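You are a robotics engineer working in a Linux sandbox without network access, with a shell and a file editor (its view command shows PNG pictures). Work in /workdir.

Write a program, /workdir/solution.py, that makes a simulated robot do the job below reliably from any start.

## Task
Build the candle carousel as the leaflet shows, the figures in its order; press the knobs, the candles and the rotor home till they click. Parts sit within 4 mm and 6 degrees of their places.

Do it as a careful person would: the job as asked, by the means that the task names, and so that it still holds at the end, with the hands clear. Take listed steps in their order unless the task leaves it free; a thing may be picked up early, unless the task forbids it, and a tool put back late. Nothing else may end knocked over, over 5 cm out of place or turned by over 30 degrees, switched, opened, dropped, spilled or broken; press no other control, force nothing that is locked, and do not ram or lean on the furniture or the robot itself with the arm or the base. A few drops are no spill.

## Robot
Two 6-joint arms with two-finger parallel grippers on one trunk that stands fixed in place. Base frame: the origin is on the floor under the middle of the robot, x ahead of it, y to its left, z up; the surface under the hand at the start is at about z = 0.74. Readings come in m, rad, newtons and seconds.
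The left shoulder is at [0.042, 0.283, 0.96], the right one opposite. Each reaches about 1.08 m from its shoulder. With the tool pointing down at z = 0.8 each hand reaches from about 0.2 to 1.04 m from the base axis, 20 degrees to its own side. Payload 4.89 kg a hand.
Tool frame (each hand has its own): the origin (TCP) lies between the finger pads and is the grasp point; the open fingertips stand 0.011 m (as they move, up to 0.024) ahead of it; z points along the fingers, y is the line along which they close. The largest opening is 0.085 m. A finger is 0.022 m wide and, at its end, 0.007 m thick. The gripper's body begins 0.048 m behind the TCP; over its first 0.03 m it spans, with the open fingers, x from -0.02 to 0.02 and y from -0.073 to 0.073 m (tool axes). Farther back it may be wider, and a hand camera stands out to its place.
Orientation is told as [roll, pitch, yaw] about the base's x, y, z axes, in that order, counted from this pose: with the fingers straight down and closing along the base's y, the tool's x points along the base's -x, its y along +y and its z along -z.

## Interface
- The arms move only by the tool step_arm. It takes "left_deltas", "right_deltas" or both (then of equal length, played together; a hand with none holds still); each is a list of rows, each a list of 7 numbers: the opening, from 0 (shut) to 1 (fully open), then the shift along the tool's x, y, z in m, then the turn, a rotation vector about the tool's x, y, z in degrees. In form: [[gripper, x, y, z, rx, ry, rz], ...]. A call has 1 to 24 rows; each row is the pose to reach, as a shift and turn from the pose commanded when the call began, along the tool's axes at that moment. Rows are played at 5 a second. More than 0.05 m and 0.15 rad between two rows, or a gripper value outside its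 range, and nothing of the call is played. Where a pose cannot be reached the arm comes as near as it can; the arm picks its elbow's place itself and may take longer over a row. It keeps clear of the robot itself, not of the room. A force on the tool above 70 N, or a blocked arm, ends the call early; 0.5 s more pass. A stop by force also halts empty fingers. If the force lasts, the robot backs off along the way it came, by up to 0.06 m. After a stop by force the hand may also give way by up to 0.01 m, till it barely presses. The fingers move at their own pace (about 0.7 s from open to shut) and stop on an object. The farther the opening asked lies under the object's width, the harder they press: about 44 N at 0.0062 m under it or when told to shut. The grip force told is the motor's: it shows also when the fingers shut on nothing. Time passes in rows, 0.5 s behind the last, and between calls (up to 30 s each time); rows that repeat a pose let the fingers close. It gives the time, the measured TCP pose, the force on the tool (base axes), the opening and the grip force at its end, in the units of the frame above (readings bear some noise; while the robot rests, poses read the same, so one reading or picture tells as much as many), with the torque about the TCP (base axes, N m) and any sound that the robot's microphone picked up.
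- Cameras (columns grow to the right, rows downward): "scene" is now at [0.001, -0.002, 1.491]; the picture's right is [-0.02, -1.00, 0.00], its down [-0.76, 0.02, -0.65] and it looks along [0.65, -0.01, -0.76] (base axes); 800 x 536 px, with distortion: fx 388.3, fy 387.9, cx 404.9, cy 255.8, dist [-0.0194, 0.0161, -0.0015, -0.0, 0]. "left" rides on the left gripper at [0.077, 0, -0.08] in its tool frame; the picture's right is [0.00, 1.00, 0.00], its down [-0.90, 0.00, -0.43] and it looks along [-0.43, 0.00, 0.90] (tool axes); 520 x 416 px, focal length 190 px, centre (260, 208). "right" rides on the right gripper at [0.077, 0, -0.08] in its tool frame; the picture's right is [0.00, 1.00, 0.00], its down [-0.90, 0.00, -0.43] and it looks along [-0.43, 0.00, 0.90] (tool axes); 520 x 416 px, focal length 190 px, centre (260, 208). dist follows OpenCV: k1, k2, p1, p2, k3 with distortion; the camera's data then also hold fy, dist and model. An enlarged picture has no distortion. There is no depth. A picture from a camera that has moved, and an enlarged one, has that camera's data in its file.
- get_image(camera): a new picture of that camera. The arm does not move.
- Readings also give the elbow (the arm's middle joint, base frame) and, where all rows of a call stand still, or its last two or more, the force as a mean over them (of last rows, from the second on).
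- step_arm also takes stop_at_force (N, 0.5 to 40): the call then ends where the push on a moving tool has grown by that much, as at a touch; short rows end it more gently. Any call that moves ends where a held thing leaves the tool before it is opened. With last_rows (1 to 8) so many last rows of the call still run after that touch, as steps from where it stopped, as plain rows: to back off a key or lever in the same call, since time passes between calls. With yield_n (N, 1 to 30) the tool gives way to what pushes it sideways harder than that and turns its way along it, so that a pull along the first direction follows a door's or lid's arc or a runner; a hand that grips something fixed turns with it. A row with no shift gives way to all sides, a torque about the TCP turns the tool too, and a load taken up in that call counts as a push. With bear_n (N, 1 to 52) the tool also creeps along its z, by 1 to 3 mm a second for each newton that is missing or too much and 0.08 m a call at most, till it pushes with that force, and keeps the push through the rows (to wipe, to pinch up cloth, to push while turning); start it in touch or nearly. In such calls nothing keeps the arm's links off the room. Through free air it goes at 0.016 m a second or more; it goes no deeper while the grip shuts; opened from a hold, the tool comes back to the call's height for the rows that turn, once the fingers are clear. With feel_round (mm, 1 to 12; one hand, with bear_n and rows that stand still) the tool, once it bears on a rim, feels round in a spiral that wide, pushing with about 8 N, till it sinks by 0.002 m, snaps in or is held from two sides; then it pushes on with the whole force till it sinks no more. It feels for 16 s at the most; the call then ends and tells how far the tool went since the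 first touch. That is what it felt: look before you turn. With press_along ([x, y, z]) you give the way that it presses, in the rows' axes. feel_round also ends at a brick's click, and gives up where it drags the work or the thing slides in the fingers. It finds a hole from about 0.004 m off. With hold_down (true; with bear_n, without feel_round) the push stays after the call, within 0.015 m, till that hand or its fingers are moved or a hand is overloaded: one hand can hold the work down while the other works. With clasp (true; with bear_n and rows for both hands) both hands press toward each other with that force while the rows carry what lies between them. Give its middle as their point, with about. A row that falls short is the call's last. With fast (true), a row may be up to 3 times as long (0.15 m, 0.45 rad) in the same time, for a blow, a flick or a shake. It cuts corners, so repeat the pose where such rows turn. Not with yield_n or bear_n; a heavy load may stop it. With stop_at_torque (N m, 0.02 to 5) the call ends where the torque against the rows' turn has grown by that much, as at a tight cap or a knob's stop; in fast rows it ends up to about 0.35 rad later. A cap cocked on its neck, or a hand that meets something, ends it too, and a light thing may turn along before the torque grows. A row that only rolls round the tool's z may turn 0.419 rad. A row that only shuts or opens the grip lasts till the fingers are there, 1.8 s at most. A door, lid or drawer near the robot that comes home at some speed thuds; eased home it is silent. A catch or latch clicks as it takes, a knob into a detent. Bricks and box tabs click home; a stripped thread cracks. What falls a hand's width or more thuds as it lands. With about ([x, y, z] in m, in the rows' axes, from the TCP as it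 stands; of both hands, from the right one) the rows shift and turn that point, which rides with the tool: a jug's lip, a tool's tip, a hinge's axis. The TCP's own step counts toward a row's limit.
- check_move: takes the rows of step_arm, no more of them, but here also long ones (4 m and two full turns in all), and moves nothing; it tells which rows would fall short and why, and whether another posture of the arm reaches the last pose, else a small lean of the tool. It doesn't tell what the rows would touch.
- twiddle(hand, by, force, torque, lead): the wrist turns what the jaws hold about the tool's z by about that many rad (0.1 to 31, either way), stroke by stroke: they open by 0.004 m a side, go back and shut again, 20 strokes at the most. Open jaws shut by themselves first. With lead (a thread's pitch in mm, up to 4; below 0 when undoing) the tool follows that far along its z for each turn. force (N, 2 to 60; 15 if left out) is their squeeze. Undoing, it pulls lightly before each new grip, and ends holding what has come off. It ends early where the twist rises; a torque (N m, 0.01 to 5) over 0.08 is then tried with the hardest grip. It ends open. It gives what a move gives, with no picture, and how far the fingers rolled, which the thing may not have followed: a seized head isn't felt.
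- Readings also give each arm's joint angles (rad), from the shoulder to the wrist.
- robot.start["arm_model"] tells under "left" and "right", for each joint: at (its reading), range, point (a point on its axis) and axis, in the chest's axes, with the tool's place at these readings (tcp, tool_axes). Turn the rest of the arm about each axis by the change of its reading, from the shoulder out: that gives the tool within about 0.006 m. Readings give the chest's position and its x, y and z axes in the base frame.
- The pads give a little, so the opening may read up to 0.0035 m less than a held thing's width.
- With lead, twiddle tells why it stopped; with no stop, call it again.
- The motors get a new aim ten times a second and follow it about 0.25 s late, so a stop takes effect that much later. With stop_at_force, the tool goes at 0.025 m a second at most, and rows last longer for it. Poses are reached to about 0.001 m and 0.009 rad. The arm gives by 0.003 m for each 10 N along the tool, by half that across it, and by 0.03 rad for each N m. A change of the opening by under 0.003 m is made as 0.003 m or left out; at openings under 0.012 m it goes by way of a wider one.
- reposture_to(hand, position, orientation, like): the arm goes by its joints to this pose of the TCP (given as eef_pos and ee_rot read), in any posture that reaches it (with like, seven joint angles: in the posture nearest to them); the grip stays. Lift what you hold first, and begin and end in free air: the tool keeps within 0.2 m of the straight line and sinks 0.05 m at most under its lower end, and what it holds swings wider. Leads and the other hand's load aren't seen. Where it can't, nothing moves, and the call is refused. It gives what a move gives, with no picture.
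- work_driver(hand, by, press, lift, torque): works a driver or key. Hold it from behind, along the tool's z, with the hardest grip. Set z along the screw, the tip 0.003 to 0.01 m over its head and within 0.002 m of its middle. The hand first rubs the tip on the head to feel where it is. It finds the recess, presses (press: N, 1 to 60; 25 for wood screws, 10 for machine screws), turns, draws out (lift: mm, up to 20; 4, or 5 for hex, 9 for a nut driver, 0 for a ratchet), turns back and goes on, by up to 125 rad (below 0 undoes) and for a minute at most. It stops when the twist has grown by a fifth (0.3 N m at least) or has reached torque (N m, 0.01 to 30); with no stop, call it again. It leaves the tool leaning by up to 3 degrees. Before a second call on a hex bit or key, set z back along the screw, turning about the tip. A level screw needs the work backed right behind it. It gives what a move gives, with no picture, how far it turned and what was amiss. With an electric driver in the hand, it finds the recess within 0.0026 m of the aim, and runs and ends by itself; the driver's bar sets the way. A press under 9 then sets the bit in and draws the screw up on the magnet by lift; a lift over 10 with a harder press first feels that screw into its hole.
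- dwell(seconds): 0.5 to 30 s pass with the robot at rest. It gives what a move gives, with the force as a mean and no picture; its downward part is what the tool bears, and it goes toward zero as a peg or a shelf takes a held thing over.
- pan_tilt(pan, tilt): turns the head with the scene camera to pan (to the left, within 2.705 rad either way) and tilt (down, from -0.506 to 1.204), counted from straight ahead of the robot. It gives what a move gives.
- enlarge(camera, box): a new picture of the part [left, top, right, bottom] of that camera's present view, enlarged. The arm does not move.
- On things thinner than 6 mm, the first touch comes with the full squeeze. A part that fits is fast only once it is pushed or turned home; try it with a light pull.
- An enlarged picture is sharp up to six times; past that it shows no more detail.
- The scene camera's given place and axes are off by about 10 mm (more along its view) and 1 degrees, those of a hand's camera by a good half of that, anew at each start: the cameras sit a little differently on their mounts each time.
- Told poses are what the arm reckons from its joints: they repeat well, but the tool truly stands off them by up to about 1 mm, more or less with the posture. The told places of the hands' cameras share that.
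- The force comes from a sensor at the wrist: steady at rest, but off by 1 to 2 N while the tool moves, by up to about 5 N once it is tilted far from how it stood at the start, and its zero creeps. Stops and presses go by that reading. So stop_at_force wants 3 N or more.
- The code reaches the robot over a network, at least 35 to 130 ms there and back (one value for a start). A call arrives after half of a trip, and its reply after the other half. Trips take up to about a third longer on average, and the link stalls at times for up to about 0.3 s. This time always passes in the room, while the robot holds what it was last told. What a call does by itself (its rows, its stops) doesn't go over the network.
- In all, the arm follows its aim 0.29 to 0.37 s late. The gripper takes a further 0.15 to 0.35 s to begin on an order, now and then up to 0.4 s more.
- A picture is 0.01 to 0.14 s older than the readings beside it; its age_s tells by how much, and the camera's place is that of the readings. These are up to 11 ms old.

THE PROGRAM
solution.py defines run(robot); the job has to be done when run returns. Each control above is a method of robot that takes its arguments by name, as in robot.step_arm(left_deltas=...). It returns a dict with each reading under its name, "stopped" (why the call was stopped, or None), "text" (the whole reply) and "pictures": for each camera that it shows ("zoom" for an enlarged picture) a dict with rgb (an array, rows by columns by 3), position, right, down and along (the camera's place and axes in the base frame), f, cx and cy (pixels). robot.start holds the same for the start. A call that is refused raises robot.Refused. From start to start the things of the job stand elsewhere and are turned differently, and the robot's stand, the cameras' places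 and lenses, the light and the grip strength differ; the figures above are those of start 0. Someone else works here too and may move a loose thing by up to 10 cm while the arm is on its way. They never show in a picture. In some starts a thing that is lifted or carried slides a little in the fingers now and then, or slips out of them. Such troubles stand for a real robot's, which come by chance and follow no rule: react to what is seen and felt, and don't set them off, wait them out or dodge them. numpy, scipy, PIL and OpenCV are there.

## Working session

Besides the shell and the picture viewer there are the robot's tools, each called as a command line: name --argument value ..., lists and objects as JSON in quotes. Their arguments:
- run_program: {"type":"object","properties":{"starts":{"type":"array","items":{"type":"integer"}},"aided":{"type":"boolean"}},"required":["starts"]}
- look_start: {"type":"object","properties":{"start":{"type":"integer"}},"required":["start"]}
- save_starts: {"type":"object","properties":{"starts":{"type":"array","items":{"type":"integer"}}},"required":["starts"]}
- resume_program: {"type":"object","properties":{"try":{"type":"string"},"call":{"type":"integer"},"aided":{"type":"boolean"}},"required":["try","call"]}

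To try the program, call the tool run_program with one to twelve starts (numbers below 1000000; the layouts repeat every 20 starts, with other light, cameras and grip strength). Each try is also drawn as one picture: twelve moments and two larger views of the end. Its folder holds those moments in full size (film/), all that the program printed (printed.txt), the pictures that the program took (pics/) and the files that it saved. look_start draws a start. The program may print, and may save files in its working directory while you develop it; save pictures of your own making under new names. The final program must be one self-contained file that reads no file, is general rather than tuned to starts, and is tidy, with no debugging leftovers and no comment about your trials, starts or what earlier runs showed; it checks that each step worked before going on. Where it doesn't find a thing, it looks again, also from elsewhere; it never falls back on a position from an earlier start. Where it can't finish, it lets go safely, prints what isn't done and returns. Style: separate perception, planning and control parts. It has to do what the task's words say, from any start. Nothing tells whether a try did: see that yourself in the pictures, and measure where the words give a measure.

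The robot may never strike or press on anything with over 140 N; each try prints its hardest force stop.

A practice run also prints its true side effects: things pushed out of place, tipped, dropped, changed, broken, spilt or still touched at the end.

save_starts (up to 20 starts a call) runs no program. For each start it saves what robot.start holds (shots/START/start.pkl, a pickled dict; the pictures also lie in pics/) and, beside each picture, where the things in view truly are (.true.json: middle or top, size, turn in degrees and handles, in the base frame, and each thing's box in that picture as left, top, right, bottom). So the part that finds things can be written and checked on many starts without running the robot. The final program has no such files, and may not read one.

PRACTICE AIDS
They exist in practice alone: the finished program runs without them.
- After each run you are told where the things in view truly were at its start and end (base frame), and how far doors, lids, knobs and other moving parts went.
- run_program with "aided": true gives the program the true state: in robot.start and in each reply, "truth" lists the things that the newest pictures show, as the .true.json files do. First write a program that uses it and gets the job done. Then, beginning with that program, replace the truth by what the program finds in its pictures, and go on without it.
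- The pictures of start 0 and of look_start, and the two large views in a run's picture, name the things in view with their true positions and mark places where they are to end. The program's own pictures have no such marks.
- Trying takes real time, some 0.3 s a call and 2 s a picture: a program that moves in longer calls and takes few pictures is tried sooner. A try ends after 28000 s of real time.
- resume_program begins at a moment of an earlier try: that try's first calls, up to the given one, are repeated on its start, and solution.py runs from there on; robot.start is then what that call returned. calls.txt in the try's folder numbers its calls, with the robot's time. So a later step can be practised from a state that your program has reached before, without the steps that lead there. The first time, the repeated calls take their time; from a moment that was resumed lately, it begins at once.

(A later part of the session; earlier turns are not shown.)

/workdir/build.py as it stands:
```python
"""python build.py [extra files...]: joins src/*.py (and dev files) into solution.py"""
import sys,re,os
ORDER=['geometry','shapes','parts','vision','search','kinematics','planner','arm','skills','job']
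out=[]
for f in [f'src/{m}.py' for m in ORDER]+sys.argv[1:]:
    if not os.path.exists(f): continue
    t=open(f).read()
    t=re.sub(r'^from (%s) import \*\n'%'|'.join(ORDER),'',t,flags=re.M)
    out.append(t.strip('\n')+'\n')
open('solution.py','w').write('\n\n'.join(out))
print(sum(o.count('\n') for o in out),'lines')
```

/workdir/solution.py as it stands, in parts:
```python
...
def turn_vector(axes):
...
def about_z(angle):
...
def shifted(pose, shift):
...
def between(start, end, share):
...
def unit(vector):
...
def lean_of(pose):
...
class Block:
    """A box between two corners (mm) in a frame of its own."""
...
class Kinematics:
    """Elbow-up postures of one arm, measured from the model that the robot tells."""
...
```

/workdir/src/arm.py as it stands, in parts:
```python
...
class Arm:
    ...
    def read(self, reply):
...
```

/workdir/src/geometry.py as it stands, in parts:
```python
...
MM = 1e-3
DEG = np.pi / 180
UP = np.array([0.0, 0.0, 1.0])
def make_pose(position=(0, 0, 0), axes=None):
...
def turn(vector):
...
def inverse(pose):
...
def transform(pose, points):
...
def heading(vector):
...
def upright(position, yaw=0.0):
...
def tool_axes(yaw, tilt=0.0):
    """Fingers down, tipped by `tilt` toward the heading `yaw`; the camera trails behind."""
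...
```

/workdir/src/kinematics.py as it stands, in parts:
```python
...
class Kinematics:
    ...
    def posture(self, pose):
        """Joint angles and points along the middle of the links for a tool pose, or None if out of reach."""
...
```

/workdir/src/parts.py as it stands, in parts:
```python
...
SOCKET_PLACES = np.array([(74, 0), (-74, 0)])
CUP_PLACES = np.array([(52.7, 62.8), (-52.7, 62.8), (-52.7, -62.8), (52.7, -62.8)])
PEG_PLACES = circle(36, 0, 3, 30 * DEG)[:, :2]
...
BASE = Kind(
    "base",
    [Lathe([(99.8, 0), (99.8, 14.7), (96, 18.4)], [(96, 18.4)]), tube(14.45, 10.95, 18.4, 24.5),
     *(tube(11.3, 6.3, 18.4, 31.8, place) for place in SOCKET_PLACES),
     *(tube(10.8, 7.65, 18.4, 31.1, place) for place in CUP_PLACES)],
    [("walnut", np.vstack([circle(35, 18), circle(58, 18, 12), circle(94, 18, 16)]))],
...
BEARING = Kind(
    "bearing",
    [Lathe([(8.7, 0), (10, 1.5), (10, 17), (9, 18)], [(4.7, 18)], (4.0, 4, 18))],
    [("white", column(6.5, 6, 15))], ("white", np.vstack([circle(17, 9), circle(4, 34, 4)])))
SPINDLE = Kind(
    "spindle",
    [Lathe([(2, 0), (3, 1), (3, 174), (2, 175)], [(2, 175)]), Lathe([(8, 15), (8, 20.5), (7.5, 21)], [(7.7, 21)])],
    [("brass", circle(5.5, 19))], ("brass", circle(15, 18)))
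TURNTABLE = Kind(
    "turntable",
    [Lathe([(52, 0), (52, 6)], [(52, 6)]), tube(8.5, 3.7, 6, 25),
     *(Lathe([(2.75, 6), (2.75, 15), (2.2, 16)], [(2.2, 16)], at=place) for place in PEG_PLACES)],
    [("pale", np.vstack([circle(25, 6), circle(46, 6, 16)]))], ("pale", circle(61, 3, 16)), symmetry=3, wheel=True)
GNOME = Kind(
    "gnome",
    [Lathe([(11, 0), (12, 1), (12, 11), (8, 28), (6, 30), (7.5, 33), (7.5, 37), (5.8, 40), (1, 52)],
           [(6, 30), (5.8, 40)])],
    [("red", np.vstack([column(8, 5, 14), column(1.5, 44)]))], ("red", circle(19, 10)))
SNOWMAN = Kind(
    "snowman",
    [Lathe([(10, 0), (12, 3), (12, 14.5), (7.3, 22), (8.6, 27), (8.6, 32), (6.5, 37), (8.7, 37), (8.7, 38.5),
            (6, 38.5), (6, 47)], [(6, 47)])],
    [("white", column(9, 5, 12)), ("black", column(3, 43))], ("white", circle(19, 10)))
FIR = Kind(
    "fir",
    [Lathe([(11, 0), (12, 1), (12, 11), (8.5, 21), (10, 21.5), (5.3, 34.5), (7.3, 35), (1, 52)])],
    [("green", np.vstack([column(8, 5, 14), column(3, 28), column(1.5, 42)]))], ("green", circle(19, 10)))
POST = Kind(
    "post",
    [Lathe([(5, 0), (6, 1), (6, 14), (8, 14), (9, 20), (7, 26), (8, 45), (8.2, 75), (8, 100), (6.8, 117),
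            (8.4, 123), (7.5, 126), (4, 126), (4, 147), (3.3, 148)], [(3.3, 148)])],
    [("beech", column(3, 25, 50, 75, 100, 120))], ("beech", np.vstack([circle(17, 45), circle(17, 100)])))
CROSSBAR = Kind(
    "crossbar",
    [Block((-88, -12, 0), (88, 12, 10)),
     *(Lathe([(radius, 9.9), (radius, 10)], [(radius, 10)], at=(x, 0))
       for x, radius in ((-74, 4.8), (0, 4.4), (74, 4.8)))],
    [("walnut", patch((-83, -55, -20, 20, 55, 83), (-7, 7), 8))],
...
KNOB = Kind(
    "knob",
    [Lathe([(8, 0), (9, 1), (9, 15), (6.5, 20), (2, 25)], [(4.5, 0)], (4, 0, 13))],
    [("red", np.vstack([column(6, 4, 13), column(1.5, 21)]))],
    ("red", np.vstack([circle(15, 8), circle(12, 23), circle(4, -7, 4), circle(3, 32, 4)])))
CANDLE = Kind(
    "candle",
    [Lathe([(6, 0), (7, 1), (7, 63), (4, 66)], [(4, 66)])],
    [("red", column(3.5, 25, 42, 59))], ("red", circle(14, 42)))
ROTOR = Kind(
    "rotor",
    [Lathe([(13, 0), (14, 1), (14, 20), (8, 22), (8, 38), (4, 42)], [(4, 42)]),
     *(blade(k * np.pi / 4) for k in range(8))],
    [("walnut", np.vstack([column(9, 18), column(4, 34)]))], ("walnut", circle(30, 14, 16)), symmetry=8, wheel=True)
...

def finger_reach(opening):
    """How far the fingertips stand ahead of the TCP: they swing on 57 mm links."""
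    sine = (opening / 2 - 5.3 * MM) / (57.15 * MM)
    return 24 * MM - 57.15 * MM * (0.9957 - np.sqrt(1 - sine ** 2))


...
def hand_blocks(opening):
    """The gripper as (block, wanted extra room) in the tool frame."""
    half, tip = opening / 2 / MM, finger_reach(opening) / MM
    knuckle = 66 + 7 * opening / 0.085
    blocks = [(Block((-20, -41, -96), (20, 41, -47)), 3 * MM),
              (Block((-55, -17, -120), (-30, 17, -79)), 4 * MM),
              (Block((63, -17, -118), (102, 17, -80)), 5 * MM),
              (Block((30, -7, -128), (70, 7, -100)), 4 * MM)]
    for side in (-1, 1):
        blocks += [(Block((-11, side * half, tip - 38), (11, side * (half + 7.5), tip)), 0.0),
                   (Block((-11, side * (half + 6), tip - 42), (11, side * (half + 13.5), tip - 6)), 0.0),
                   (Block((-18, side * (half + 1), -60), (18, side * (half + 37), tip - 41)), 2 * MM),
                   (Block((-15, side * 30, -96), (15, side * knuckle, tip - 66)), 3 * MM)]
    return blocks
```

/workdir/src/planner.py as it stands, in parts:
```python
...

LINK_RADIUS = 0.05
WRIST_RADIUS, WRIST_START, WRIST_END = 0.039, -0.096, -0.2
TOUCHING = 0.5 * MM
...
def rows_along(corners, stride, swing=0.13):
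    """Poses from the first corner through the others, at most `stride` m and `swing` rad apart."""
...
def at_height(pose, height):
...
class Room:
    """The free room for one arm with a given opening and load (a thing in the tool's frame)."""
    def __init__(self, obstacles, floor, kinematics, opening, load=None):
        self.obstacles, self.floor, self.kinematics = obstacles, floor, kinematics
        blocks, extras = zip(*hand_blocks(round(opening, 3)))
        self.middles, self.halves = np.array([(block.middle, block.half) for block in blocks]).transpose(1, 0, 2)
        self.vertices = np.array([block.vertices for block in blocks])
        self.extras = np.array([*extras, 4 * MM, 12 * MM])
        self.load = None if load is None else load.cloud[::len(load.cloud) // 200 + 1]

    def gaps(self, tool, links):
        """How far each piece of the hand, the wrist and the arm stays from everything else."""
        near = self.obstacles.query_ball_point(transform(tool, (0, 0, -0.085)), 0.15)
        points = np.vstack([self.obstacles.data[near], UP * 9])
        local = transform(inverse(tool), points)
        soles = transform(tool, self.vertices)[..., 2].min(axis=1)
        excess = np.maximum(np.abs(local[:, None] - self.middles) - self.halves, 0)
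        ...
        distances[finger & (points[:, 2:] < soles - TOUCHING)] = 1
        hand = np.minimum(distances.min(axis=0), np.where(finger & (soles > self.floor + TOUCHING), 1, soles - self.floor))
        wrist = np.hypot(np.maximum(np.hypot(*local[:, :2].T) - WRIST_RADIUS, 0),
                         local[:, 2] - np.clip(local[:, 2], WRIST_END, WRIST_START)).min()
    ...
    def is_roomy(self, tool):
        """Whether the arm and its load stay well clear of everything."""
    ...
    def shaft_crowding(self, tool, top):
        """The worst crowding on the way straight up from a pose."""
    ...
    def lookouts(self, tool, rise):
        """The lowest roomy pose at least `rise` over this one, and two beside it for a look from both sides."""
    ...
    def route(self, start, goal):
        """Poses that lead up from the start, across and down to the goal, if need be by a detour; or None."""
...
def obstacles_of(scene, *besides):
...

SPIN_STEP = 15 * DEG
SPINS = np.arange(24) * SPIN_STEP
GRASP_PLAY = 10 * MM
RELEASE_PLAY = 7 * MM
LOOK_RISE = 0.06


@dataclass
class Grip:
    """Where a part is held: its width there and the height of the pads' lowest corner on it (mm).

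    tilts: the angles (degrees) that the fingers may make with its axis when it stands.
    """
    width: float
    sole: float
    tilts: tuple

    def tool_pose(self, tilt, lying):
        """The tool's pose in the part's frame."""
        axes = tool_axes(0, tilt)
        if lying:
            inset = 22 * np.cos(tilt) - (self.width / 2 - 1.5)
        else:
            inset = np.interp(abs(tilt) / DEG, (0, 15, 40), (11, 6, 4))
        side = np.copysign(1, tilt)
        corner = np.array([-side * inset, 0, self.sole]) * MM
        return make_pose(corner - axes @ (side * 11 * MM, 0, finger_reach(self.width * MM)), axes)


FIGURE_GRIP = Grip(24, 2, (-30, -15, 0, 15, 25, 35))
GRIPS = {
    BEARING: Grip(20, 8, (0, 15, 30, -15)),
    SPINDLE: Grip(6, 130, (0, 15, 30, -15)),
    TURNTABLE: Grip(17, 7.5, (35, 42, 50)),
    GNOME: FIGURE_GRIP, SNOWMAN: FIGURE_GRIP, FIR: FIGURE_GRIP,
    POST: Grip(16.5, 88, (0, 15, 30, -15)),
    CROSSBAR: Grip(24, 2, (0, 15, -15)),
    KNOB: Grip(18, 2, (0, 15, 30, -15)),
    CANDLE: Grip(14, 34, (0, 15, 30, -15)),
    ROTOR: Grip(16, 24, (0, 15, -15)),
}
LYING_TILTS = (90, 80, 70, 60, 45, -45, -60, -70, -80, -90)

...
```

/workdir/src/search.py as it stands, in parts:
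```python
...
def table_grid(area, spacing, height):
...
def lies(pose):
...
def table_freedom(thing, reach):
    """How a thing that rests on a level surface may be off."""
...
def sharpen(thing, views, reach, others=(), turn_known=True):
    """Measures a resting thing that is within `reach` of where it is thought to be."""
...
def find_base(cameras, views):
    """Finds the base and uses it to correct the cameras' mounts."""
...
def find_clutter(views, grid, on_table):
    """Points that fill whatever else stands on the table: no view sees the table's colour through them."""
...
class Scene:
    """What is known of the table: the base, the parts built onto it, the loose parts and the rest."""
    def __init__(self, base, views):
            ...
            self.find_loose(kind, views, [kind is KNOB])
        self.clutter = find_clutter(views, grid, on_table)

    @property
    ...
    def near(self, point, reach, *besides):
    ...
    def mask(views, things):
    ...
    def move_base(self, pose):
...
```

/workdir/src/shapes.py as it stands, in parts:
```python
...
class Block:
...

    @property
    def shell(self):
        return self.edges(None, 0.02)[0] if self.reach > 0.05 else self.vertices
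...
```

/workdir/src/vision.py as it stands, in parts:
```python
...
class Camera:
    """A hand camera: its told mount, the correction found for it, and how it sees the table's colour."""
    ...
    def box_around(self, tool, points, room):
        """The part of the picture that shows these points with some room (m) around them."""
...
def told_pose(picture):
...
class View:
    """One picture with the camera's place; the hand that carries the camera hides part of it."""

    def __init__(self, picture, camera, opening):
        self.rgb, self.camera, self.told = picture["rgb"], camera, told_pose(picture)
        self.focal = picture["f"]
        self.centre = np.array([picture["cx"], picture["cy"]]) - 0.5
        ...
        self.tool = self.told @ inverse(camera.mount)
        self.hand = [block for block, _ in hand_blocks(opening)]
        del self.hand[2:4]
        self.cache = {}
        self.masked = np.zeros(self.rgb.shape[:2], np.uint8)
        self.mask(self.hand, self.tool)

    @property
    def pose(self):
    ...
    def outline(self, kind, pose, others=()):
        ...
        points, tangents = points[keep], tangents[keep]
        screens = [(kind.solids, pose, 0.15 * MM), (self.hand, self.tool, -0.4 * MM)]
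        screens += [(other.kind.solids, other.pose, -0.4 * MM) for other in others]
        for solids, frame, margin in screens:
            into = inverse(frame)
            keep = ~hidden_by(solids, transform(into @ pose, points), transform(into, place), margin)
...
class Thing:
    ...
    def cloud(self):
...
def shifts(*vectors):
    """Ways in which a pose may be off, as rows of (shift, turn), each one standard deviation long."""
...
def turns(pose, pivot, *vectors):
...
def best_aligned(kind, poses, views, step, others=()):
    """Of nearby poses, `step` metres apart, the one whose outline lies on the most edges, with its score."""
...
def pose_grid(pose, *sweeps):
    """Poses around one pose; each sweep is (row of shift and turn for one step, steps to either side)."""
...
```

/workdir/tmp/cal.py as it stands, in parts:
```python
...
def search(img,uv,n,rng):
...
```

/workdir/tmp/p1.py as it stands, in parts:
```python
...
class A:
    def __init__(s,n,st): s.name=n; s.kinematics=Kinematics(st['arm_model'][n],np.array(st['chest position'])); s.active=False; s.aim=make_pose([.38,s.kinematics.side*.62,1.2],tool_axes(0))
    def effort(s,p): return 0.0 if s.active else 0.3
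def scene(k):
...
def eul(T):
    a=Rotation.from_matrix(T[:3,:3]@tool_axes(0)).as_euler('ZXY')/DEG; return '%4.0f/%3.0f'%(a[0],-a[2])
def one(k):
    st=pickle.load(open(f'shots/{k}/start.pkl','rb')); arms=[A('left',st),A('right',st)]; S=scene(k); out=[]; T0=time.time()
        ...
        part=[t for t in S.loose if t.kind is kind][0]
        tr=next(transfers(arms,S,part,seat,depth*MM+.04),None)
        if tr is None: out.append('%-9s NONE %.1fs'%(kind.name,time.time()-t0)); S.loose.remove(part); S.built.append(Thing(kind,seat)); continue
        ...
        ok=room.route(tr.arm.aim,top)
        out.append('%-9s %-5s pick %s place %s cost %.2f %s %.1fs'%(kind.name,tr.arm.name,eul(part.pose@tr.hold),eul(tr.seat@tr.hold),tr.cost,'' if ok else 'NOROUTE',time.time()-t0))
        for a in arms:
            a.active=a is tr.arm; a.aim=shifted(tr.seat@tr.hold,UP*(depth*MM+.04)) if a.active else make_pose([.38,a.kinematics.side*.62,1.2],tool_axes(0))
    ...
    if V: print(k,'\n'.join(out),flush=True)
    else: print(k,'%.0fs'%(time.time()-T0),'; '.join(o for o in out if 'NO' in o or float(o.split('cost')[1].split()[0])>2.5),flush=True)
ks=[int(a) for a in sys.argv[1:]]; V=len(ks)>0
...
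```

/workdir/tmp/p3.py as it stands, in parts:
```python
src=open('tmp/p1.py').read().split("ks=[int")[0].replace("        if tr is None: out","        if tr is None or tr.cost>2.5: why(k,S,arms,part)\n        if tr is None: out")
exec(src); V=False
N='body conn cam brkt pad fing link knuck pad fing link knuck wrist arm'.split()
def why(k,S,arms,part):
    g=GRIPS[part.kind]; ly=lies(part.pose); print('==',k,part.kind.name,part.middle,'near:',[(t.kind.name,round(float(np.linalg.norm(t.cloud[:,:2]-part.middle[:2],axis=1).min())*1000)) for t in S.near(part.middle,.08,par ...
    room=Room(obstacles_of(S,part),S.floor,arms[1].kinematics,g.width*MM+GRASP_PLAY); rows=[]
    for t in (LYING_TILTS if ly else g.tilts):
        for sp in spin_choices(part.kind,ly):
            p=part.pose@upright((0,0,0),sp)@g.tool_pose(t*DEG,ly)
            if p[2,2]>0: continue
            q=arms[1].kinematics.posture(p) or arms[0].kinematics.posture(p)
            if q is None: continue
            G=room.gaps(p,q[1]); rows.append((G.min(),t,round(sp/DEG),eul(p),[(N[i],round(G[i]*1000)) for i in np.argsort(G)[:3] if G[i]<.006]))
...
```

```bash
cd /workdir && python - <<'E'
s=open('src/planner.py').read()
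s=s.replace("LINK_RADIUS = 0.05\n","LINK_RADIUS = 0.045\n")
s=s.replace("np.array([*extras, 4 * MM, 12 * MM])","np.array([*extras, 4 * MM, 15 * MM])")
s=s.replace("""        hand = np.minimum(distances.min(axis=0), np.where(finger & (soles > self.floor + TOUCHING), 1, soles - self.floor))
""","""        hand = np.minimum(distances.min(axis=0), np.where(finger, 1, soles - self.floor))
""")
i=s.index('SPIN_STEP = 15')
s=s[:i]+'''GRASP_PLAY = 10 * MM
RELEASE_PLAY = 7 * MM
TIP_ROOM = 1.5 * MM
LOOK_RISE = 0.06
SPINS = np.arange(0, 360, 15) * DEG


@dataclass
class Grip:
    """Where a part is held: its width there and the height of the pads' lowest corner on it (mm).

    tilts: the angles (degrees) that the fingers may make with its axis when it stands.
    """
    width: float
    sole: float
    tilts: tuple = (0, 15, 30, -15)

    def tool_pose(self, tilt, inset=None):
        """The tool's pose in the part's frame; the part's axis passes `inset` mm inside that corner."""
        inset = np.interp(abs(tilt), (0, 15, 40), (11, 6, 4)) if inset is None else inset
        axes, side = tool_axes(0, tilt * DEG), np.copysign(1, tilt)
        corner = np.array([-side * inset, 0, self.sole]) * MM
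        return make_pose(corner - axes @ (side * 11 * MM, 0, finger_reach(self.width * MM)), axes)


FIGURE_GRIP = Grip(24, 2, (0, 15, 25, 35, 45, -15, -30))
GRIPS = {BEARING: Grip(20, 8), SPINDLE: Grip(6, 130), TURNTABLE: Grip(17, 7.5, (35, 42, 50)),
         GNOME: FIGURE_GRIP, SNOWMAN: FIGURE_GRIP, FIR: FIGURE_GRIP, POST: Grip(16.5, 88),
         CROSSBAR: Grip(24, 2, (0, 15, -15)), KNOB: Grip(18, 2), CANDLE: Grip(14, 34), ROTOR: Grip(16, 24, (0, 15, -15))}


@dataclass(eq=False)
class Grasp:
    """The tool's pose in a part's frame as the fingers shut (`pick`) and once they have it (`hold`)."""
    pick: np.ndarray
    hold: np.ndarray
    width: float
    cost: float


def off_the_table(part, tool, width):
    """A tool pose in the part's frame, drawn back till the open fingers clear the table; and by how much."""
    corners = np.vstack([block.vertices for block, extra in hand_blocks(width + GRASP_PLAY) if not extra])
    world = part.pose @ tool
    sunk = part.cloud[:, 2].min() + TIP_ROOM - transform(world, corners)[:, 2].min()
    back = max(sunk, 0) / max(-world[2, 2], 1e-3)
    return tool @ make_pose(-back * UP), back


def standing_grasps(part):
    """From any side. An upright hand is liked, with the camera on the side that sees the work."""
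    grip = GRIPS[part.kind]
    for tilt, spin in itertools.product(grip.tilts, SPINS):
        hold = upright((0, 0, 0), spin) @ grip.tool_pose(tilt)
        yield Grasp(hold, hold, grip.width * MM, 0.4 * (tilt < 0) + 0.006 * abs(tilt))


def bar_grasps(part):
    """Across the middle of the bar; if the hand leans aside, the bar tips flush with the pads."""
    grip = GRIPS[part.kind]
    for tilt, spin, roll in itertools.product(grip.tilts, (0, np.pi), (0, -4, 4, -8, 8)):
        tipped = make_pose(axes=turn([roll * DEG, 0, 0]))
        pick, _ = off_the_table(part, tipped @ upright((0, 0, 0), spin) @ grip.tool_pose(tilt), grip.width * MM)
        yield Grasp(pick, inverse(tipped) @ pick, grip.width * MM, 0.4 * (tilt < 0) + 0.01 * abs(tilt) + 0.15 * abs(roll))


def lying_grasps(part):
    """Across a part that lies on its side, with the fingers as deep as the table lets them."""
    grip = GRIPS[part.kind]
    for tilt, side, roll in itertools.product((90, 80, 70, 60, 45), (1, -1), (0, -8, 8, -15, 15)):
        tool = grip.tool_pose(side * tilt, 22 * np.cos(tilt * DEG) - (grip.width / 2 - TIP_ROOM / MM))
        hold, back = off_the_table(part, upright((0, 0, 0), (90 - 90 * side + roll) * DEG) @ tool, grip.width * MM)
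        yield Grasp(hold, hold, grip.width * MM, 0.4 * (side < 0) + 0.012 * (90 - tilt) + 0.5 * back / MM)


def endwise_grasps(part):
    """A short part that lies on its side, by its two ends: good only for moving it over the table."""
    for tilt, yaw in itertools.product((0, 15, 30, -15, -30), (-np.pi / 2, np.pi / 2)):
        axes = tool_axes(heading(part.pose[:3, 2]) + yaw, tilt * DEG)
        hold, _ = off_the_table(part, inverse(part.pose) @ make_pose(part.middle, axes), part.kind.height)
        yield Grasp(hold, hold, part.kind.height, 0.5 + 0.02 * abs(tilt))


def grasps_of(part):
    if part.kind is CROSSBAR:
        return list(bar_grasps(part))
    return list(lying_grasps(part) if lies(part.pose) else standing_grasps(part))


@dataclass(eq=False)
class Transfer:
    """A way to take a part somewhere: by which arm, held how, and to which pose."""
    arm: object
    grasp: Grasp
    goal: np.ndarray
    cost: float


class TransferPlanner:
    """Weighs the ways of moving one part by how near the arm comes to things at either end."""

    def __init__(self, arms, scene, part):
        self.arms, self.part, self.floor = arms, part, scene.floor
        self.obstacles = obstacles_of(scene, part)
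        self.known = {}

    def room(self, arm, opening, hold=None):
        load = None if hold is None else Thing(self.part.kind, inverse(hold))
        return Room(self.obstacles, self.floor, arm.kinematics, opening, load)

    def crowding(self, arm, tool, opening):
        key = (arm, opening, (tool.round(4) + 0.0).tobytes())
        if key not in self.known:
            self.known[key] = self.room(arm, opening).crowding(tool)
        return self.known[key]

    def shaft(self, arm, tool, opening, rise, hold=None):
        """The lookout over a pose, and what the way down from there adds to the pose's crowding."""
        key = (arm, opening, (tool.round(4) + 0.0).tobytes(), rise)
        if key not in self.known:
            room = self.room(arm, opening, hold)
            top, _ = room.lookouts(tool, rise) or (None, None)
            self.known[key] = top, np.inf if top is None else (
                room.shaft_crowding(tool, top[2, 3]) - room.crowding(tool) + 2 * (top[2, 3] - tool[2, 3]))
        return self.known[key]

    def options(self, grasps, goals):
        for arm, grasp in itertools.product(self.arms, grasps):
            pick = self.part.pose @ grasp.pick
            taking = grasp.cost + arm.effort + self.crowding(arm, pick, grasp.width + GRASP_PLAY)
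            for goal in goals if taking < np.inf else ():
                place = goal @ grasp.hold
                swing = np.arccos(np.clip((np.sum(pick[:3, :3] * place[:3, :3]) - 1) / 2, -1, 1))
                cost = taking + self.crowding(arm, place, grasp.width + RELEASE_PLAY) + 0.12 * swing
                if cost < np.inf:
                    yield Transfer(arm, grasp, goal, cost)

    def best(self, grasps, goals, rise):
        """The best transfer with a clear route, coming in at least `rise` over one of the goals; or None."""
        best = None
        for option in sorted(self.options(grasps, goals), key=lambda option: option.cost):
            if best and best.cost < option.cost + 0.6:
                break
            arm, grasp, pick = option.arm, option.grasp, self.part.pose @ option.grasp.pick
            above_pick, taking = self.shaft(arm, pick, grasp.width + GRASP_PLAY, LOOK_RISE)
            above_goal, leaving = self.shaft(arm, option.goal @ grasp.hold, grasp.width + RELEASE_PLAY, rise, grasp.hold)
            option.cost += taking + leaving
            if (option.cost < (best.cost if best else np.inf)
                    and self.room(arm, grasp.width + GRASP_PLAY).route(arm.aim, above_pick)
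                    and self.room(arm, grasp.width, grasp.hold).route(pick, above_goal)):
                best = option
        return best

    def to_seat(self, seat, rise):
        period = {TURNTABLE: 4, CROSSBAR: 12, ROTOR: 3}.get(self.part.kind, 1)
        return self.best(grasps_of(self.part), [seat @ upright((0, 0, 0), yaw) for yaw in SPINS[::period]], rise)

    def to_open_place(self, places):
        """A transfer to the one of these places on the table that has the most room."""
        room = np.minimum(cKDTree(self.obstacles.data[:, :2]).query(places[:, :2])[0], self.part.kind.radius + 0.11)
        place = places[np.argmax(room - 0.05 * np.linalg.norm(places - self.part.middle, axis=1))]
        middle = self.part.middle * (1, 1, 0)
        goals = [upright(place * (1, 1, 0), yaw) @ make_pose(-middle) @ self.part.pose for yaw in SPINS]
        short = lies(self.part.pose) and self.part.kind in (KNOB, BEARING)
        return self.best(grasps_of(self.part) + (list(endwise_grasps(self.part)) if short else []), goals, LOOK_RISE)
'''
open('src/planner.py','w').write(s)
s=open('tmp/p1.py').read()
s=s.replace("    def effort(s,p): return 0.0 if s.active else 0.3","    @property\n    def effort(s): return 0.0 if s.active else 0.3")
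a=s.index("        tr=next("); b=s.index("        for a in arms:")
s=s[:a]+'''        if 'SHIFT' in os.environ and not part.kind in(SPINDLE,POST,CANDLE): pass
        tr=TransferPlanner(arms,S,part).to_seat(seat,depth*MM+.04); pre=''
        if tr is None or tr.cost>3:
            mv=TransferPlanner(arms,S,part).to_open_place(table_grid(np.array([(.36,-.4),(.72,.4)]),.02,S.floor).reshape(-1,3))
            pre='[direct %s stage %s]'%(tr and round(tr.cost,1),mv and '%.1f %s %s w%.0f'%(mv.cost,mv.arm.name,eul(part.pose@mv.grasp.pick),mv.grasp.width*1000))
            if mv and (tr is None or mv.cost<tr.cost-1):
                part.pose=mv.goal; tr=TransferPlanner(arms,S,part).to_seat(seat,depth*MM+.04)
        if tr is None: why(k,S,arms,part); out.append('%-9s NONE %s %.1fs'%(kind.name,pre,time.time()-t0)); S.loose.remove(part); S.built.append(Thing(kind,seat)); continue
        out.append('%-9s %-5s pick %s place %s cost %.2f %s %.1fs'%(kind.name,tr.arm.name,eul(part.pose@tr.grasp.pick),eul(tr.goal@tr.grasp.hold),tr.cost,pre,time.time()-t0))
'''+s[b:].replace("tr.seat@tr.hold","tr.goal@tr.grasp.hold").replace("tr.seat","tr.goal").replace("'NO' in o","'NO' in o or '[' in o").replace(">2.5",">2")
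s=s.replace("def one(k):","""N='body conn cam brkt pad fing link knuck pad fing link knuck wrist arm'.split()
def why(k,S,arms,part):
    print('==',k,part.kind.name,part.middle); rows=[]
    for g in grasps_of(part):
        for a in arms:
            room=Room(obstacles_of(S,part),S.floor,a.kinematics,g.width+GRASP_PLAY); p=part.pose@g.pick; q=a.kinematics.posture(p)
            if q is None: continue
            G=room.gaps(p,q[1]); rows.append((G.min(),a.name,eul(p),[(N[i],round(G[i]*1000)) for i in np.argsort(G)[:3] if G[i]<.02],room.lookouts(p,LOOK_RISE) is not None))
    for r in sorted(rows,key=lambda r:-r[0])[:5]: print('   ',r[1:])
def one(k):""")
open('tmp/p1.py','w').write(s)
E
timeout 570 python tmp/p1.py
```

```text
1 9s knob      right pick   79/-10 place   62/ 80 cost 0.67 [direct 4.9 stage 0.5 right   79/ -0 w18] 1.3s
0 10s 
2 9s snowman   right pick  -90/ 25 place  -83/ 25 cost 0.42 [direct 34.9 stage 17.4 right  105/ -0 w24] 1.7s
3 8s 
5 8s knob      right pick  -36/ -0 place  -53/-90 cost 2.66  0.2s
4 8s gnome     right pick   60/ 25 place   56/ 25 cost 0.41 [direct 8.8 stage 7.4 right   45/ 15 w24] 1.4s
6 8s gnome     right pick   90/ 15 place   16/ 15 cost 2.28  0.4s
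7 15s 
9 8s 
10 8s knob      right pick  147/ -0 place  -53/-90 cost 2.41  0.4s
11 7s 
12 7s knob      right pick  -59/-10 place   -4/ 80 cost 0.69 [direct 3.6 stage 1.1 right  -59/ -0 w18] 0.7s
13 10s knob      right pick  140/-10 place   61/ 80 cost 0.72 [direct 3.3 stage 1.6 right  140/ -0 w18] 1.9s
14 8s knob      right pick  -16/ -0 place   70/-90 cost 1.00 [direct None stage 1.0 right   74/ 15 w25] 1.4s
15 9s 
8 70s 
16 13s crossbar  right pick   92/ 15 place  176/ 15 cost 3.12 [direct 3.1 stage 2.8 right   92/ 15 w24] 0.7s; knob      right pick  -32/-30 place  -79/ 60 cost 0.91 [direct 3.8 stage 0.6 right  -32/ -0 w18] 2.6s
17 9s gnome     right pick  -75/ 25 place   45/ 25 cost 2.25  0.4s
18 8s 
19 8s 
```

```bash
cd /workdir && python - <<'E'
s=open('src/vision.py').read()
s=s.replace('''    """One picture with the camera's place; the hand that carries the camera hides part of it."""

    def __init__(self, picture, camera, opening):
        self.rgb, self.camera, self.told = picture["rgb"], camera, told_pose(picture)
''','''    """One picture with the camera's place; the hand that carries the camera, and its load, hide part of it."""

    def __init__(self, picture, camera, opening, load=None):
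        self.rgb, self.camera, self.told = picture["rgb"], camera, told_pose(picture)
''')
s=s.replace('''        self.hand = [block for block, _ in hand_blocks(opening)]
        del self.hand[2:4]
        self.cache = {}
        self.masked = np.zeros(self.rgb.shape[:2], np.uint8)
        self.mask(self.hand, self.tool)
''','''        self.screens = [([block for block, _ in hand_blocks(opening) if block not in CAMERA_BLOCKS], self.tool)]
        if load:
            self.screens.append((load.kind.solids, self.tool @ load.pose))
        self.cache = {}
        self.masked = np.zeros(self.rgb.shape[:2], np.uint8)
        for solids, frame in self.screens:
            self.mask(solids, frame)
''')
s=s.replace('''        screens = [(kind.solids, pose, 0.15 * MM), (self.hand, self.tool, -0.4 * MM)]
        screens += [(other.kind.solids, other.pose, -0.4 * MM) for other in others]
        for solids, frame, margin in screens:
''','''        screens = [(kind.solids, pose), *self.screens, *((other.kind.solids, other.pose) for other in others)]
        for (solids, frame), margin in zip(screens, [0.15 * MM] + [-0.4 * MM] * len(screens)):
''')
open('src/vision.py','w').write(s)
s=open('src/parts.py').read()
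s=s.replace('''              (Block((63, -17, -118), (102, 17, -80)), 5 * MM),
              (Block((30, -7, -128), (70, 7, -100)), 4 * MM)]''','''              *((block, 5 * MM) for block in CAMERA_BLOCKS)]''')
s=s.replace('''

def finger_reach''','''
CAMERA_BLOCKS = [Block((63, -17, -118), (102, 17, -80)), Block((30, -7, -128), (70, 7, -100))]


def finger_reach''')
open('src/parts.py','w').write(s)
s=open('src/search.py').read()
s=s.replace('''        self.clutter = find_clutter(views, grid, on_table)
''','''        self.places = grid[::4, ::4][ndimage.binary_erosion(on_table, iterations=24)[::4, ::4]]
        clutter = find_clutter(views, grid, on_table)
        known = cKDTree(np.vstack([thing.cloud[:, :2] for thing in (base, *self.loose)]))
        self.clutter = clutter[known.query(clutter[:, :2])[0] > 10 * MM]
''')
open('src/search.py','w').write(s)
E
cat > src/leaflet.py <<'E'
from planner import *
# ======================================================================================
# Planning, part 4: the leaflet's steps.
# ======================================================================================


@dataclass(eq=False)
class Step:
    """One part going onto its host: at which place (mm, in the host's frame) and how deep it goes in."""
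    kind: Kind
    host: Kind
    place: tuple
    depth: float
    clicks: bool = False
    host_number: int = 0

    def host_in(self, scene):
        return [thing for thing in (scene.base, *scene.built) if thing.kind is self.host][self.host_number]

    def seat_in(self, scene):
        return self.host_in(scene).pose @ upright(np.array(self.place) * MM)


LEAFLET = [
    Step(BEARING, BASE, (0, 0, 18.4), 6.1),
    Step(SPINDLE, BEARING, (0, 0, 4), 14),
    Step(TURNTABLE, SPINDLE, (0, 0, 21), 154),
    *(Step(kind, TURNTABLE, (*PEG_PLACES[peg], 6), 10) for kind, peg in ((GNOME, 1), (SNOWMAN, 0), (FIR, 2))),
    *(Step(POST, BASE, (*place, 18.4), 13.4) for place in SOCKET_PLACES),
    Step(CROSSBAR, BASE, (0, 0, 144.4), 53),
    *(Step(KNOB, POST, (0, 0, 136), 12, clicks=True, host_number=number) for number in (0, 1)),
    *(Step(CANDLE, BASE, (*place, 18.4), 12.7, clicks=True) for place in CUP_PLACES),
    Step(ROTOR, SPINDLE, (0, 0, 160), 15, clicks=True),
]
E
cat > src/arm.py <<'E'
from leaflet import *
# ======================================================================================
# Control, part 1: one arm.
# ======================================================================================

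FULL_OPENING = 0.085
ROWS_PER_CALL = 24


class Trouble(Exception):
    """Something did not go as planned, so that the step has to be tried anew."""


class Arm:
    """Plays paths, keeps track of the commanded pose (`aim`) and of what it holds, and takes pictures."""

    def __init__(self, robot, name):
        self.robot, self.name = robot, name
        self.clicks = 0
        self.read(robot.start)
        self.aim, self.opening = self.pose, FULL_OPENING
        self.kinematics = Kinematics(robot.start["arm_model"][name], np.array(robot.start["chest position"]))
        self.camera = Camera(robot.start["pictures"][name], self.pose)
        self.load = None
        self.parked = False

    @property
    def effort(self):
        return 0.3 * self.parked

    @property
    def carried(self):
        """The load where it is now."""
        return Thing(self.load.kind, self.pose @ self.load.pose)

    def read(self, reply):
        axes = Rotation.from_euler("xyz", reply[f"{self.name}_ee_rot"]).as_matrix() @ tool_axes(0)
        self.pose = make_pose(reply[f"{self.name}_eef_pos"], axes)
        self.force = np.array(reply[f"{self.name}_wrist_force"])
        self.width = reply[f"{self.name}_width"]
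        self.clicks += "click" in reply["text"].lower()

    def deltas(self, poses):
        steps = [inverse(self.aim) @ pose for pose in poses]
        rows = [[self.opening / FULL_OPENING, *step[:3, 3], *turn_vector(step[:3, :3]) / DEG] for step in steps]
        return {f"{self.name}_deltas": np.array(rows).tolist()}

    def play(self, poses, **options):
        """Plays one row for each pose; tells whether all of them ran."""
        for first in range(0, len(poses), ROWS_PER_CALL):
            chunk = poses[first:first + ROWS_PER_CALL]
            reply = self.robot.step_arm(**self.deltas(chunk), **options)
            self.read(reply)
            if reply["stopped"]:
                self.aim = self.got_to(chunk[-1]) if options else self.pose
                return False
            self.aim = chunk[-1]
        return True

    def got_to(self, end):
        """The pose on the way from the aim to `end` that the tool has come to."""
        run = (end - self.aim)[:3, 3]
        return between(self.aim, end, (self.pose - self.aim)[:3, 3] @ run / max(run @ run, 1e-12))

    def move(self, *corners, stride=0.04):
        """Moves through free air and comes to rest."""
        arrived = self.play(rows_along([self.aim, *corners], stride) + [corners[-1]])
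        miss = np.linalg.norm((self.pose - self.aim)[:3, 3])
        self.aim = between(self.aim, self.pose, 0.25 if miss < 2 * MM else 1.0)
        if not arrived or miss > 5 * MM:
            raise Trouble("the arm did not arrive")

    def feel(self, goal, stride, force):
        """Moves straight toward a pose till something pushes back; tells whether it got there."""
        return self.play(rows_along([self.aim, goal], stride, stride / 0.1), stop_at_force=force)

    def set_fingers(self, opening):
        self.opening = opening
        self.play([self.aim])

    def view(self, box, through_load=False):
        picture = self.robot.enlarge(camera=self.name, box=box)["pictures"]["zoom"]
        return View(picture, self.camera, self.width, None if through_load else self.load)

    def look_at(self, points, room, through_load=False):
        return self.view(self.camera.box_around(self.pose, points, room), through_load)
E
cat > src/skills.py <<'E'
from arm import *
# ======================================================================================
# Control, part 2: looking, taking and putting in.
# ======================================================================================

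SURVEY_HEIGHT = 1.15
SURVEY_STOPS = ((0.47, 0.36, -20, 0), (0.76, 0.36, 5, 10), (0.80, 0.08, 30, 12), (0.62, 0.15, 75, 0), (0.50, 0.05, 15, 0))
SURVEY_BOXES = ([20, 0, 307, 230], [213, 0, 500, 230])
PARKING_PLACE = np.array([0.38, 0.62, 1.2])


def gap_between(first, second):
    """The farthest that any point of a thing lies from where it is in another pose, spin aside."""
    kind = first.kind
    ends = np.array([0 * UP, kind.height * UP] + [(kind.radius, 0, 0)] * bool(kind.symmetry))
    return np.linalg.norm(transform(first.pose, ends) - transform(second.pose, ends), axis=1).max()


class Worker:
    def __init__(self, robot):
        self.arms = [Arm(robot, "right"), Arm(robot, "left")]
        self.scene = None
        self.calibrated = []

    # ---- getting about

    def room(self, arm, *besides):
        opening = arm.width if arm.load else arm.opening
        return Room(obstacles_of(self.scene, *besides), self.scene.floor, arm.kinematics, opening, arm.load)

    def travel(self, arm, goal):
        for other in self.arms:
            if other is not arm:
                self.park(other)
        arm.parked = False
        route = self.room(arm).route(arm.aim, goal)
        if route is None:
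            raise Trouble("there is no clear route")
        arm.move(*route)

    def park(self, arm):
        if not arm.parked:
            place = make_pose(PARKING_PLACE * (1, arm.kinematics.side, 1), tool_axes(0))
            route = self.room(arm).route(arm.aim, place) if self.scene else None
            arm.move(*(route or [at_height(arm.aim, max(SURVEY_HEIGHT, arm.aim[2, 3])), place]))
            arm.parked = True

    # ---- looking

    def survey(self):
        views = []
        for arm, other in (self.arms[::-1], self.arms):
            self.park(other)
            arm.move(at_height(arm.aim, max(SURVEY_HEIGHT, arm.aim[2, 3])))
            arm.parked, side = False, arm.kinematics.side
            for x, y, yaw, tilt in SURVEY_STOPS:
                arm.move(make_pose((x, side * y, SURVEY_HEIGHT), tool_axes(side * yaw * DEG, tilt * DEG)))
                views += [arm.view(box) for box in SURVEY_BOXES]
        base = find_base([arm.camera for arm in self.arms], views)
        if base is None:
            raise Trouble("the base was not found")
        self.scene = Scene(base, views)

    def calibrate(self, arm):
        base, views = self.scene.base, []
        for yaw, tilt, distance in ((-60, 20, 0.2), (0, 0, 0.17), (0, 35, 0.24), (60, 10, 0.17), (120, 20, 0.2)):
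            axes = tool_axes(-arm.kinematics.side * yaw * DEG, tilt * DEG)
            room = self.room(arm)
            for extra in np.arange(0, 0.2, 0.03):
                tool = make_pose(base.middle - axes @ (arm.camera.mount[:3, 3] + (distance + extra) * unit(np.array([-0.15, 0, 1]))), axes)
                if room.is_roomy(tool) and room.route(arm.aim, tool):
                    self.travel(arm, tool)
                    views.append(arm.look_at(base.cloud, 5 * MM))
                    break
        seen = calibrate(arm.camera, views, base, 4 * MM, 2 * MM)
        self.scene.move_base(seen.pose)
        self.calibrated.append(arm)

    def look_over(self, arm, tool, rise, sights, *besides):
        """Goes to the lookout over a tool pose; gives views of each (points, room) from both sides of it."""
        lookouts = self.room(arm, *besides).lookouts(tool, rise)
        if lookouts is None:
            raise Trouble("there is no room to look")
        top, (first, second) = lookouts
        self.travel(arm, first)
        views = [arm.look_at(*sight) for sight in sights]
        arm.move(second)
        views += [arm.look_at(*sight) for sight in sights]
        return top, views

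    def measure_build(self, host, views):
        scene = self.scene
        base = fit(scene.base, views, table_freedom(scene.base, 2 * MM), slack=2.5 * MM, others=scene.built)
        scene.move_base(base.pose)
        if host is not scene.base:
            host.pose = self.measure_built(host, views).pose

    def measure_built(self, thing, views):
        others = [other for other in (self.scene.base, *self.scene.built) if other is not thing]
        foot = thing.pose[:3, 3]
        swing = min(2 * MM / max(thing.kind.height, thing.kind.radius), 2 * DEG)
        sweeps = [(row, 5) for row in turns(thing.pose, foot, (swing, 0, 0), (0, swing, 0))]
        freedom = np.vstack([shifts(*np.eye(3) * MM), turns(thing.pose, foot, (2 * DEG, 0, 0), (0, 2 * DEG, 0))])
        if thing.kind.symmetry:
            sweeps = [(turns(thing.pose, foot, UP * swing)[0], 8)]
            freedom = np.vstack([freedom, turns(thing.pose, foot, UP * 5 * DEG)])
        start = best_aligned(thing.kind, pose_grid(thing.pose, *sweeps), views, 2 * MM, others)[1]
        return fit(thing, views, freedom, start, others=others)

    def measure_load(self, arm):
        load, (x, y, z, pivot) = arm.carried, arm.pose[:3].T
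        view = arm.look_at(load.cloud, 5 * MM, through_load=True)
        freedom = np.vstack([shifts(x * MM, y * 0.3 * MM, z * MM),
                             turns(load.pose, pivot, x * 0.5 * DEG, y * 2 * DEG, z * 0.5 * DEG)])
        seen = fit(load, [view], freedom)
        arm.load = Thing(load.kind, inverse(arm.pose) @ seen.pose, seen.quality)

    # ---- taking

    def plan(self, part, step):
        rise = step.depth * MM + 0.04
        transfer = TransferPlanner(self.arms, self.scene, part).to_seat(step.seat_in(self.scene), rise)
        if transfer is None:
            raise Trouble("no grasp")
        return transfer

    def take(self, part, step):
        scene = self.scene
        for _ in range(4):
            transfer = self.plan(part, step)
            arm, grasp = transfer.arm, transfer.grasp
            if arm not in self.calibrated:
                self.calibrate(arm)
            arm.opening = grasp.width + GRASP_PLAY
            top, views = self.look_over(arm, part.pose @ grasp.pick, LOOK_RISE, [(part.cloud, 12 * MM)], part)
            others = scene.near(part.middle, 0.2, part)
            seen = sharpen(part, views, 6 * MM, others)
            if seen.quality < 0.4:
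                raise Trouble("the part is not there")
            moved, part.pose = gap_between(part, seen), seen.pose
            if moved < 4 * MM:
                break
        pick = part.pose @ grasp.pick
        arm.move(at_height(pick, top[2, 3]), shifted(pick, UP * 0.045))
        if not arm.feel(pick, 5 * MM, 4):
            raise Trouble("the fingers met something")
        views.append(arm.look_at(part.cloud, 5 * MM))
        part.pose = fit(part, views, table_freedom(part, MM), others=others).pose
        arm.set_fingers(0)
        hold = inverse(part.pose) @ arm.pose
        centred = inverse(hold)
        centred[1, 3] -= transform(centred, (0, 0, GRIPS[part.kind].sole * MM))[1]
        scene.loose.remove(part)
        arm.load = Thing(part.kind, centred)
        if abs(arm.width - grasp.width) > 3.5 * MM:
            raise Trouble("the grasp missed")
        arm.feel(shifted(arm.aim, UP * 0.025), 5 * MM, 12)
        self.measure_load(arm)
        return transfer

    # ---- putting in

    def put_in(self, arm, step, spin):
        scene, host = self.scene, step.host_in(self.scene)

        def tool_at(height):
            return step.seat_in(scene) @ upright(UP * height) @ spin @ inverse(arm.load.pose)

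        depth = step.depth * MM
        mouth = transform(step.seat_in(scene), UP * depth)
        sights = [(np.vstack([scene.base.cloud, host.cloud]), 5 * MM), (mouth[None], 25 * MM)]
        top, views = self.look_over(arm, tool_at(0), depth + 0.04, sights)
        self.measure_build(host, views)
        arm.move(at_height(tool_at(depth + 0.02), top[2, 3]), tool_at(depth + 0.02))
        self.measure_load(arm)
        arm.move(tool_at(depth + 3 * MM), stride=0.01)
        views.append(arm.look_at(mouth[None], 25 * MM))
        arm.feel(tool_at(depth - 4 * MM), 1 * MM, 4) and arm.feel(tool_at(-4 * MM), (4 if depth > 0.03 else 1) * MM, 6)
        if step.clicks:
            self.press(arm)
        part = arm.carried
        arm.set_fingers(arm.width + RELEASE_PLAY)
        arm.load = None
        scene.built.append(part)
        arm.move(at_height(arm.aim, top[2, 3]), stride=0.02)
        views = [arm.look_at(np.vstack([scene.base.cloud, part.cloud]), 5 * MM), arm.look_at(part.cloud, 8 * MM)]
        part.pose = self.measure_built(part, views).pose

    def press(self, arm):
        clicks = arm.clicks
        for _ in range(12):
            arm.play(rows_along([arm.aim, shifted(arm.aim, -UP * 2 * MM)], 1.01 * MM))
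            if arm.clicks > clicks or arm.force[2] > 50:
                break
        arm.play([at_height(arm.aim, arm.pose[2, 3])] * 2)

    def build(self, step):
        part = next(thing for thing in self.scene.loose if thing.kind is step.kind)
        transfer = self.take(part, step)
        spin = inverse(step.seat_in(self.scene)) @ transfer.goal
        self.put_in(transfer.arm, step, make_pose(axes=about_z(heading(spin[:3, 0]))))
E
cat > src/job.py <<'E'
from skills import *


def run(robot):
    worker = Worker(robot)
    worker.survey()
    for step in LEAFLET:
        worker.build(step)
    for arm in worker.arms:
        worker.park(arm)
E
sed -i "s/'planner','arm'/'planner','leaflet','arm'/" build.py
cat > tmp/dev.py <<'E'
# ---- development footer (never in the final file)
import pickle, sys, time, traceback, io
np.set_printoptions(precision=1,suppress=True,linewidth=200)
DEV=dict(resume=None,stop=None,verbose=True)
KINDS={k.name:k for k in list(globals().values()) if isinstance(k,Kind)}
class Proxy:
    def __init__(s,robot,n=0): s._r=robot; s.n=n; s.start=robot.start; s.Refused=robot.Refused; s.log=[]; s.last=None
    def __getattr__(s,name):
        f=getattr(s._r,name)
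        def call(**kw):
            r=f(**kw); s.n+=1; s.last=r
            for p in r.get('pictures',{}).values(): p['n']=s.n
            s.log.append((s.n,name,kw,{k:({c:{a:b for a,b in p.items() if a!='rgb'} for c,p in v.items()} if k=='pictures' else v) for k,v in r.items()}))
            if name not in('enlarge','get_image'):
                odd=[l for l in r['text'].split('\n') if not l.startswith(('t:','left_','right_','chest','head pan','left joints','right joints'))]
                if odd or r['stopped']: say('  !',r['stopped'],'|',' | '.join(odd)[:400])
            return r
        return call
PX=[None]; FITS=[]
def say(*a): print('[%d]'%PX[0].n,*a)
class P_(pickle.Pickler):
    def persistent_id(s,o):
        if isinstance(o,Proxy): return 'robot'
        if isinstance(o,Kind): return 'k'+o.name
        if isinstance(o,Step): return 's%d'%LEAFLET.index(o)
        if isinstance(o,type) and globals().get(o.__name__) is o: return 'c'+o.__name__
class U_(pickle.Unpickler):
    def persistent_load(s,p): return PX[0] if p=='robot' else KINDS[p[1:]] if p[0]=='k' else LEAFLET[int(p[1:])] if p[0]=='s' else globals()[p[1:]]
def dvec(a,b): return np.r_[(b[:3,3]-a[:3,3])*1000,turn_vector(b[:3,:3]@a[:3,:3].T)/DEG]
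def eul(T):
    a=Rotation.from_matrix(T[:3,:3]@tool_axes(0)).as_euler('ZXY')/DEG; return '%.0f/%.0f/%.0f'%(a[0],-a[2],a[1])
_vinit=View.__init__
def vinit(s,picture,camera,opening,load=None):
    _vinit(s,picture,camera,opening,load); s.rec=dict(n=picture.get('n'),pic={k:v for k,v in picture.items() if k!='rgb'},opening=opening,load=load and (load.kind.name,load.pose))
View.__init__=vinit
def vrec(v): return dict(v.rec,mount=v.camera.mount,corr=v.camera.correction.copy(),tone=v.camera.table_tone)
_fit=fit
def fit(thing,views,freedom,start=None,slack=1.5*MM,others=()):
    r=_fit(thing,views,freedom,start,slack,others); who=sys._getframe(1).f_code.co_name
    if len(views)<15:
        FITS.append(dict(n=PX[0].n,who=who,kind=thing.kind.name,prior=thing.pose,start=start,pose=r.pose,q=r.quality,freedom=freedom,slack=slack,views=[vrec(v) for v in views],others=[(o.kind.name,o.pose) for o in others]))
        if DEV['verbose']: say('  fit#%d'%(len(FITS)-1),who,thing.kind.name,'q%.2f'%r.quality,dvec(thing.pose,r.pose))
    return r
_cal=calibrate
def calibrate(camera,views,base,slack,hd):
    r=_cal(camera,views,base,slack,hd)
    if len(views)<10:
        FITS.append(dict(n=PX[0].n,who='cal',kind='base',prior=base.pose,pose=r.pose,q=r.quality,views=[vrec(v) for v in views],others=[]))
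        say('  cal',len(views),'q%.2f'%r.quality,dvec(base.pose,r.pose),dvec(np.eye(4),camera.correction))
    return r
def wrap_method(cls,name,before=None,after=None):
    f=getattr(cls,name)
    def g(s,*a,**k):
        if before: before(s,*a,**k)
        r=f(s,*a,**k)
        if after: after(s,r,*a,**k)
        return r
    setattr(cls,name,g)
def after_play(s,r,poses,**o):
    if DEV['verbose'] and (o or len(poses)<4):
        h=''
        if s.load and W[0].scene: h=(inverse(W[0].scene.base.pose)@s.carried.pose)[:3,3]*1000
        say('  play',len(poses),o.get('stop_at_force',''),r,'F',s.force,'w%.1f'%(s.width*1000),'err',dvec(s.aim,s.pose)[:3],'part',h)
wrap_method(Arm,'play',after=after_play)
wrap_method(Worker,'plan',after=lambda s,r,part,*a:say(' plan',part.kind.name,r.arm.name,'pick',eul(part.pose@r.grasp.pick),'place',eul(r.goal@r.grasp.hold),'cost %.1f'%r.cost))
class Halt(BaseException): pass
def before_build(s,step):
    i=LEAFLET.index(step); say('STEP',i,step.kind.name,'t=%.0f'%PX[0].last['t'] if PX[0].last and 't' in PX[0].last else '')
    with open('state_%d.pkl'%i,'wb') as f: P_(f).dump((PX[0].n,s))
    if DEV['stop']==i: raise Halt
wrap_method(Worker,'build',before=before_build,after=lambda s,r,step:say(' built',step.kind.name,dvec(np.eye(4),inverse(s.scene.base.pose)@s.scene.built[-1].pose)[:3],'lean %.1f'%(lean_of(s.scene.built[-1].pose)/DEG)))
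W=[None]
wrap_method(Worker,'__init__',after=lambda s,r,*a:W.__setitem__(0,s))
_run=run
def run(robot):
    PX[0]=px=Proxy(robot); t0=time.time()
    try:
        if DEV['resume']:
            d,i=DEV['resume']; px.n,w=U_(open('/workdir/runs/%s/state_%d.pkl'%(d,i),'rb')).load(); W[0]=w
            for step in LEAFLET[i:]: w.build(step)
            for a in w.arms: w.park(a)
        else: _run(px)
    except Halt: pass
    except Exception: print(traceback.format_exc()[-1500:])
    print('real %.0f s, calls %d'%(time.time()-t0,px.n))
    pickle.dump(dict(log=px.log,fits=FITS,start={k:v for k,v in px.start.items() if k!='pictures'}),open('log.pkl','wb'))
E
cat > mk <<'E'
#!/bin/bash
# ./mk [python overrides]: dev build
cd /workdir; echo "$1" > tmp/over.py; python build.py tmp/dev.py tmp/over.py && python -c "import ast;ast.parse(open('solution.py').read())"
E
chmod +x mk; ./mk "DEV['stop']=4"
```

```text
1699 lines
```

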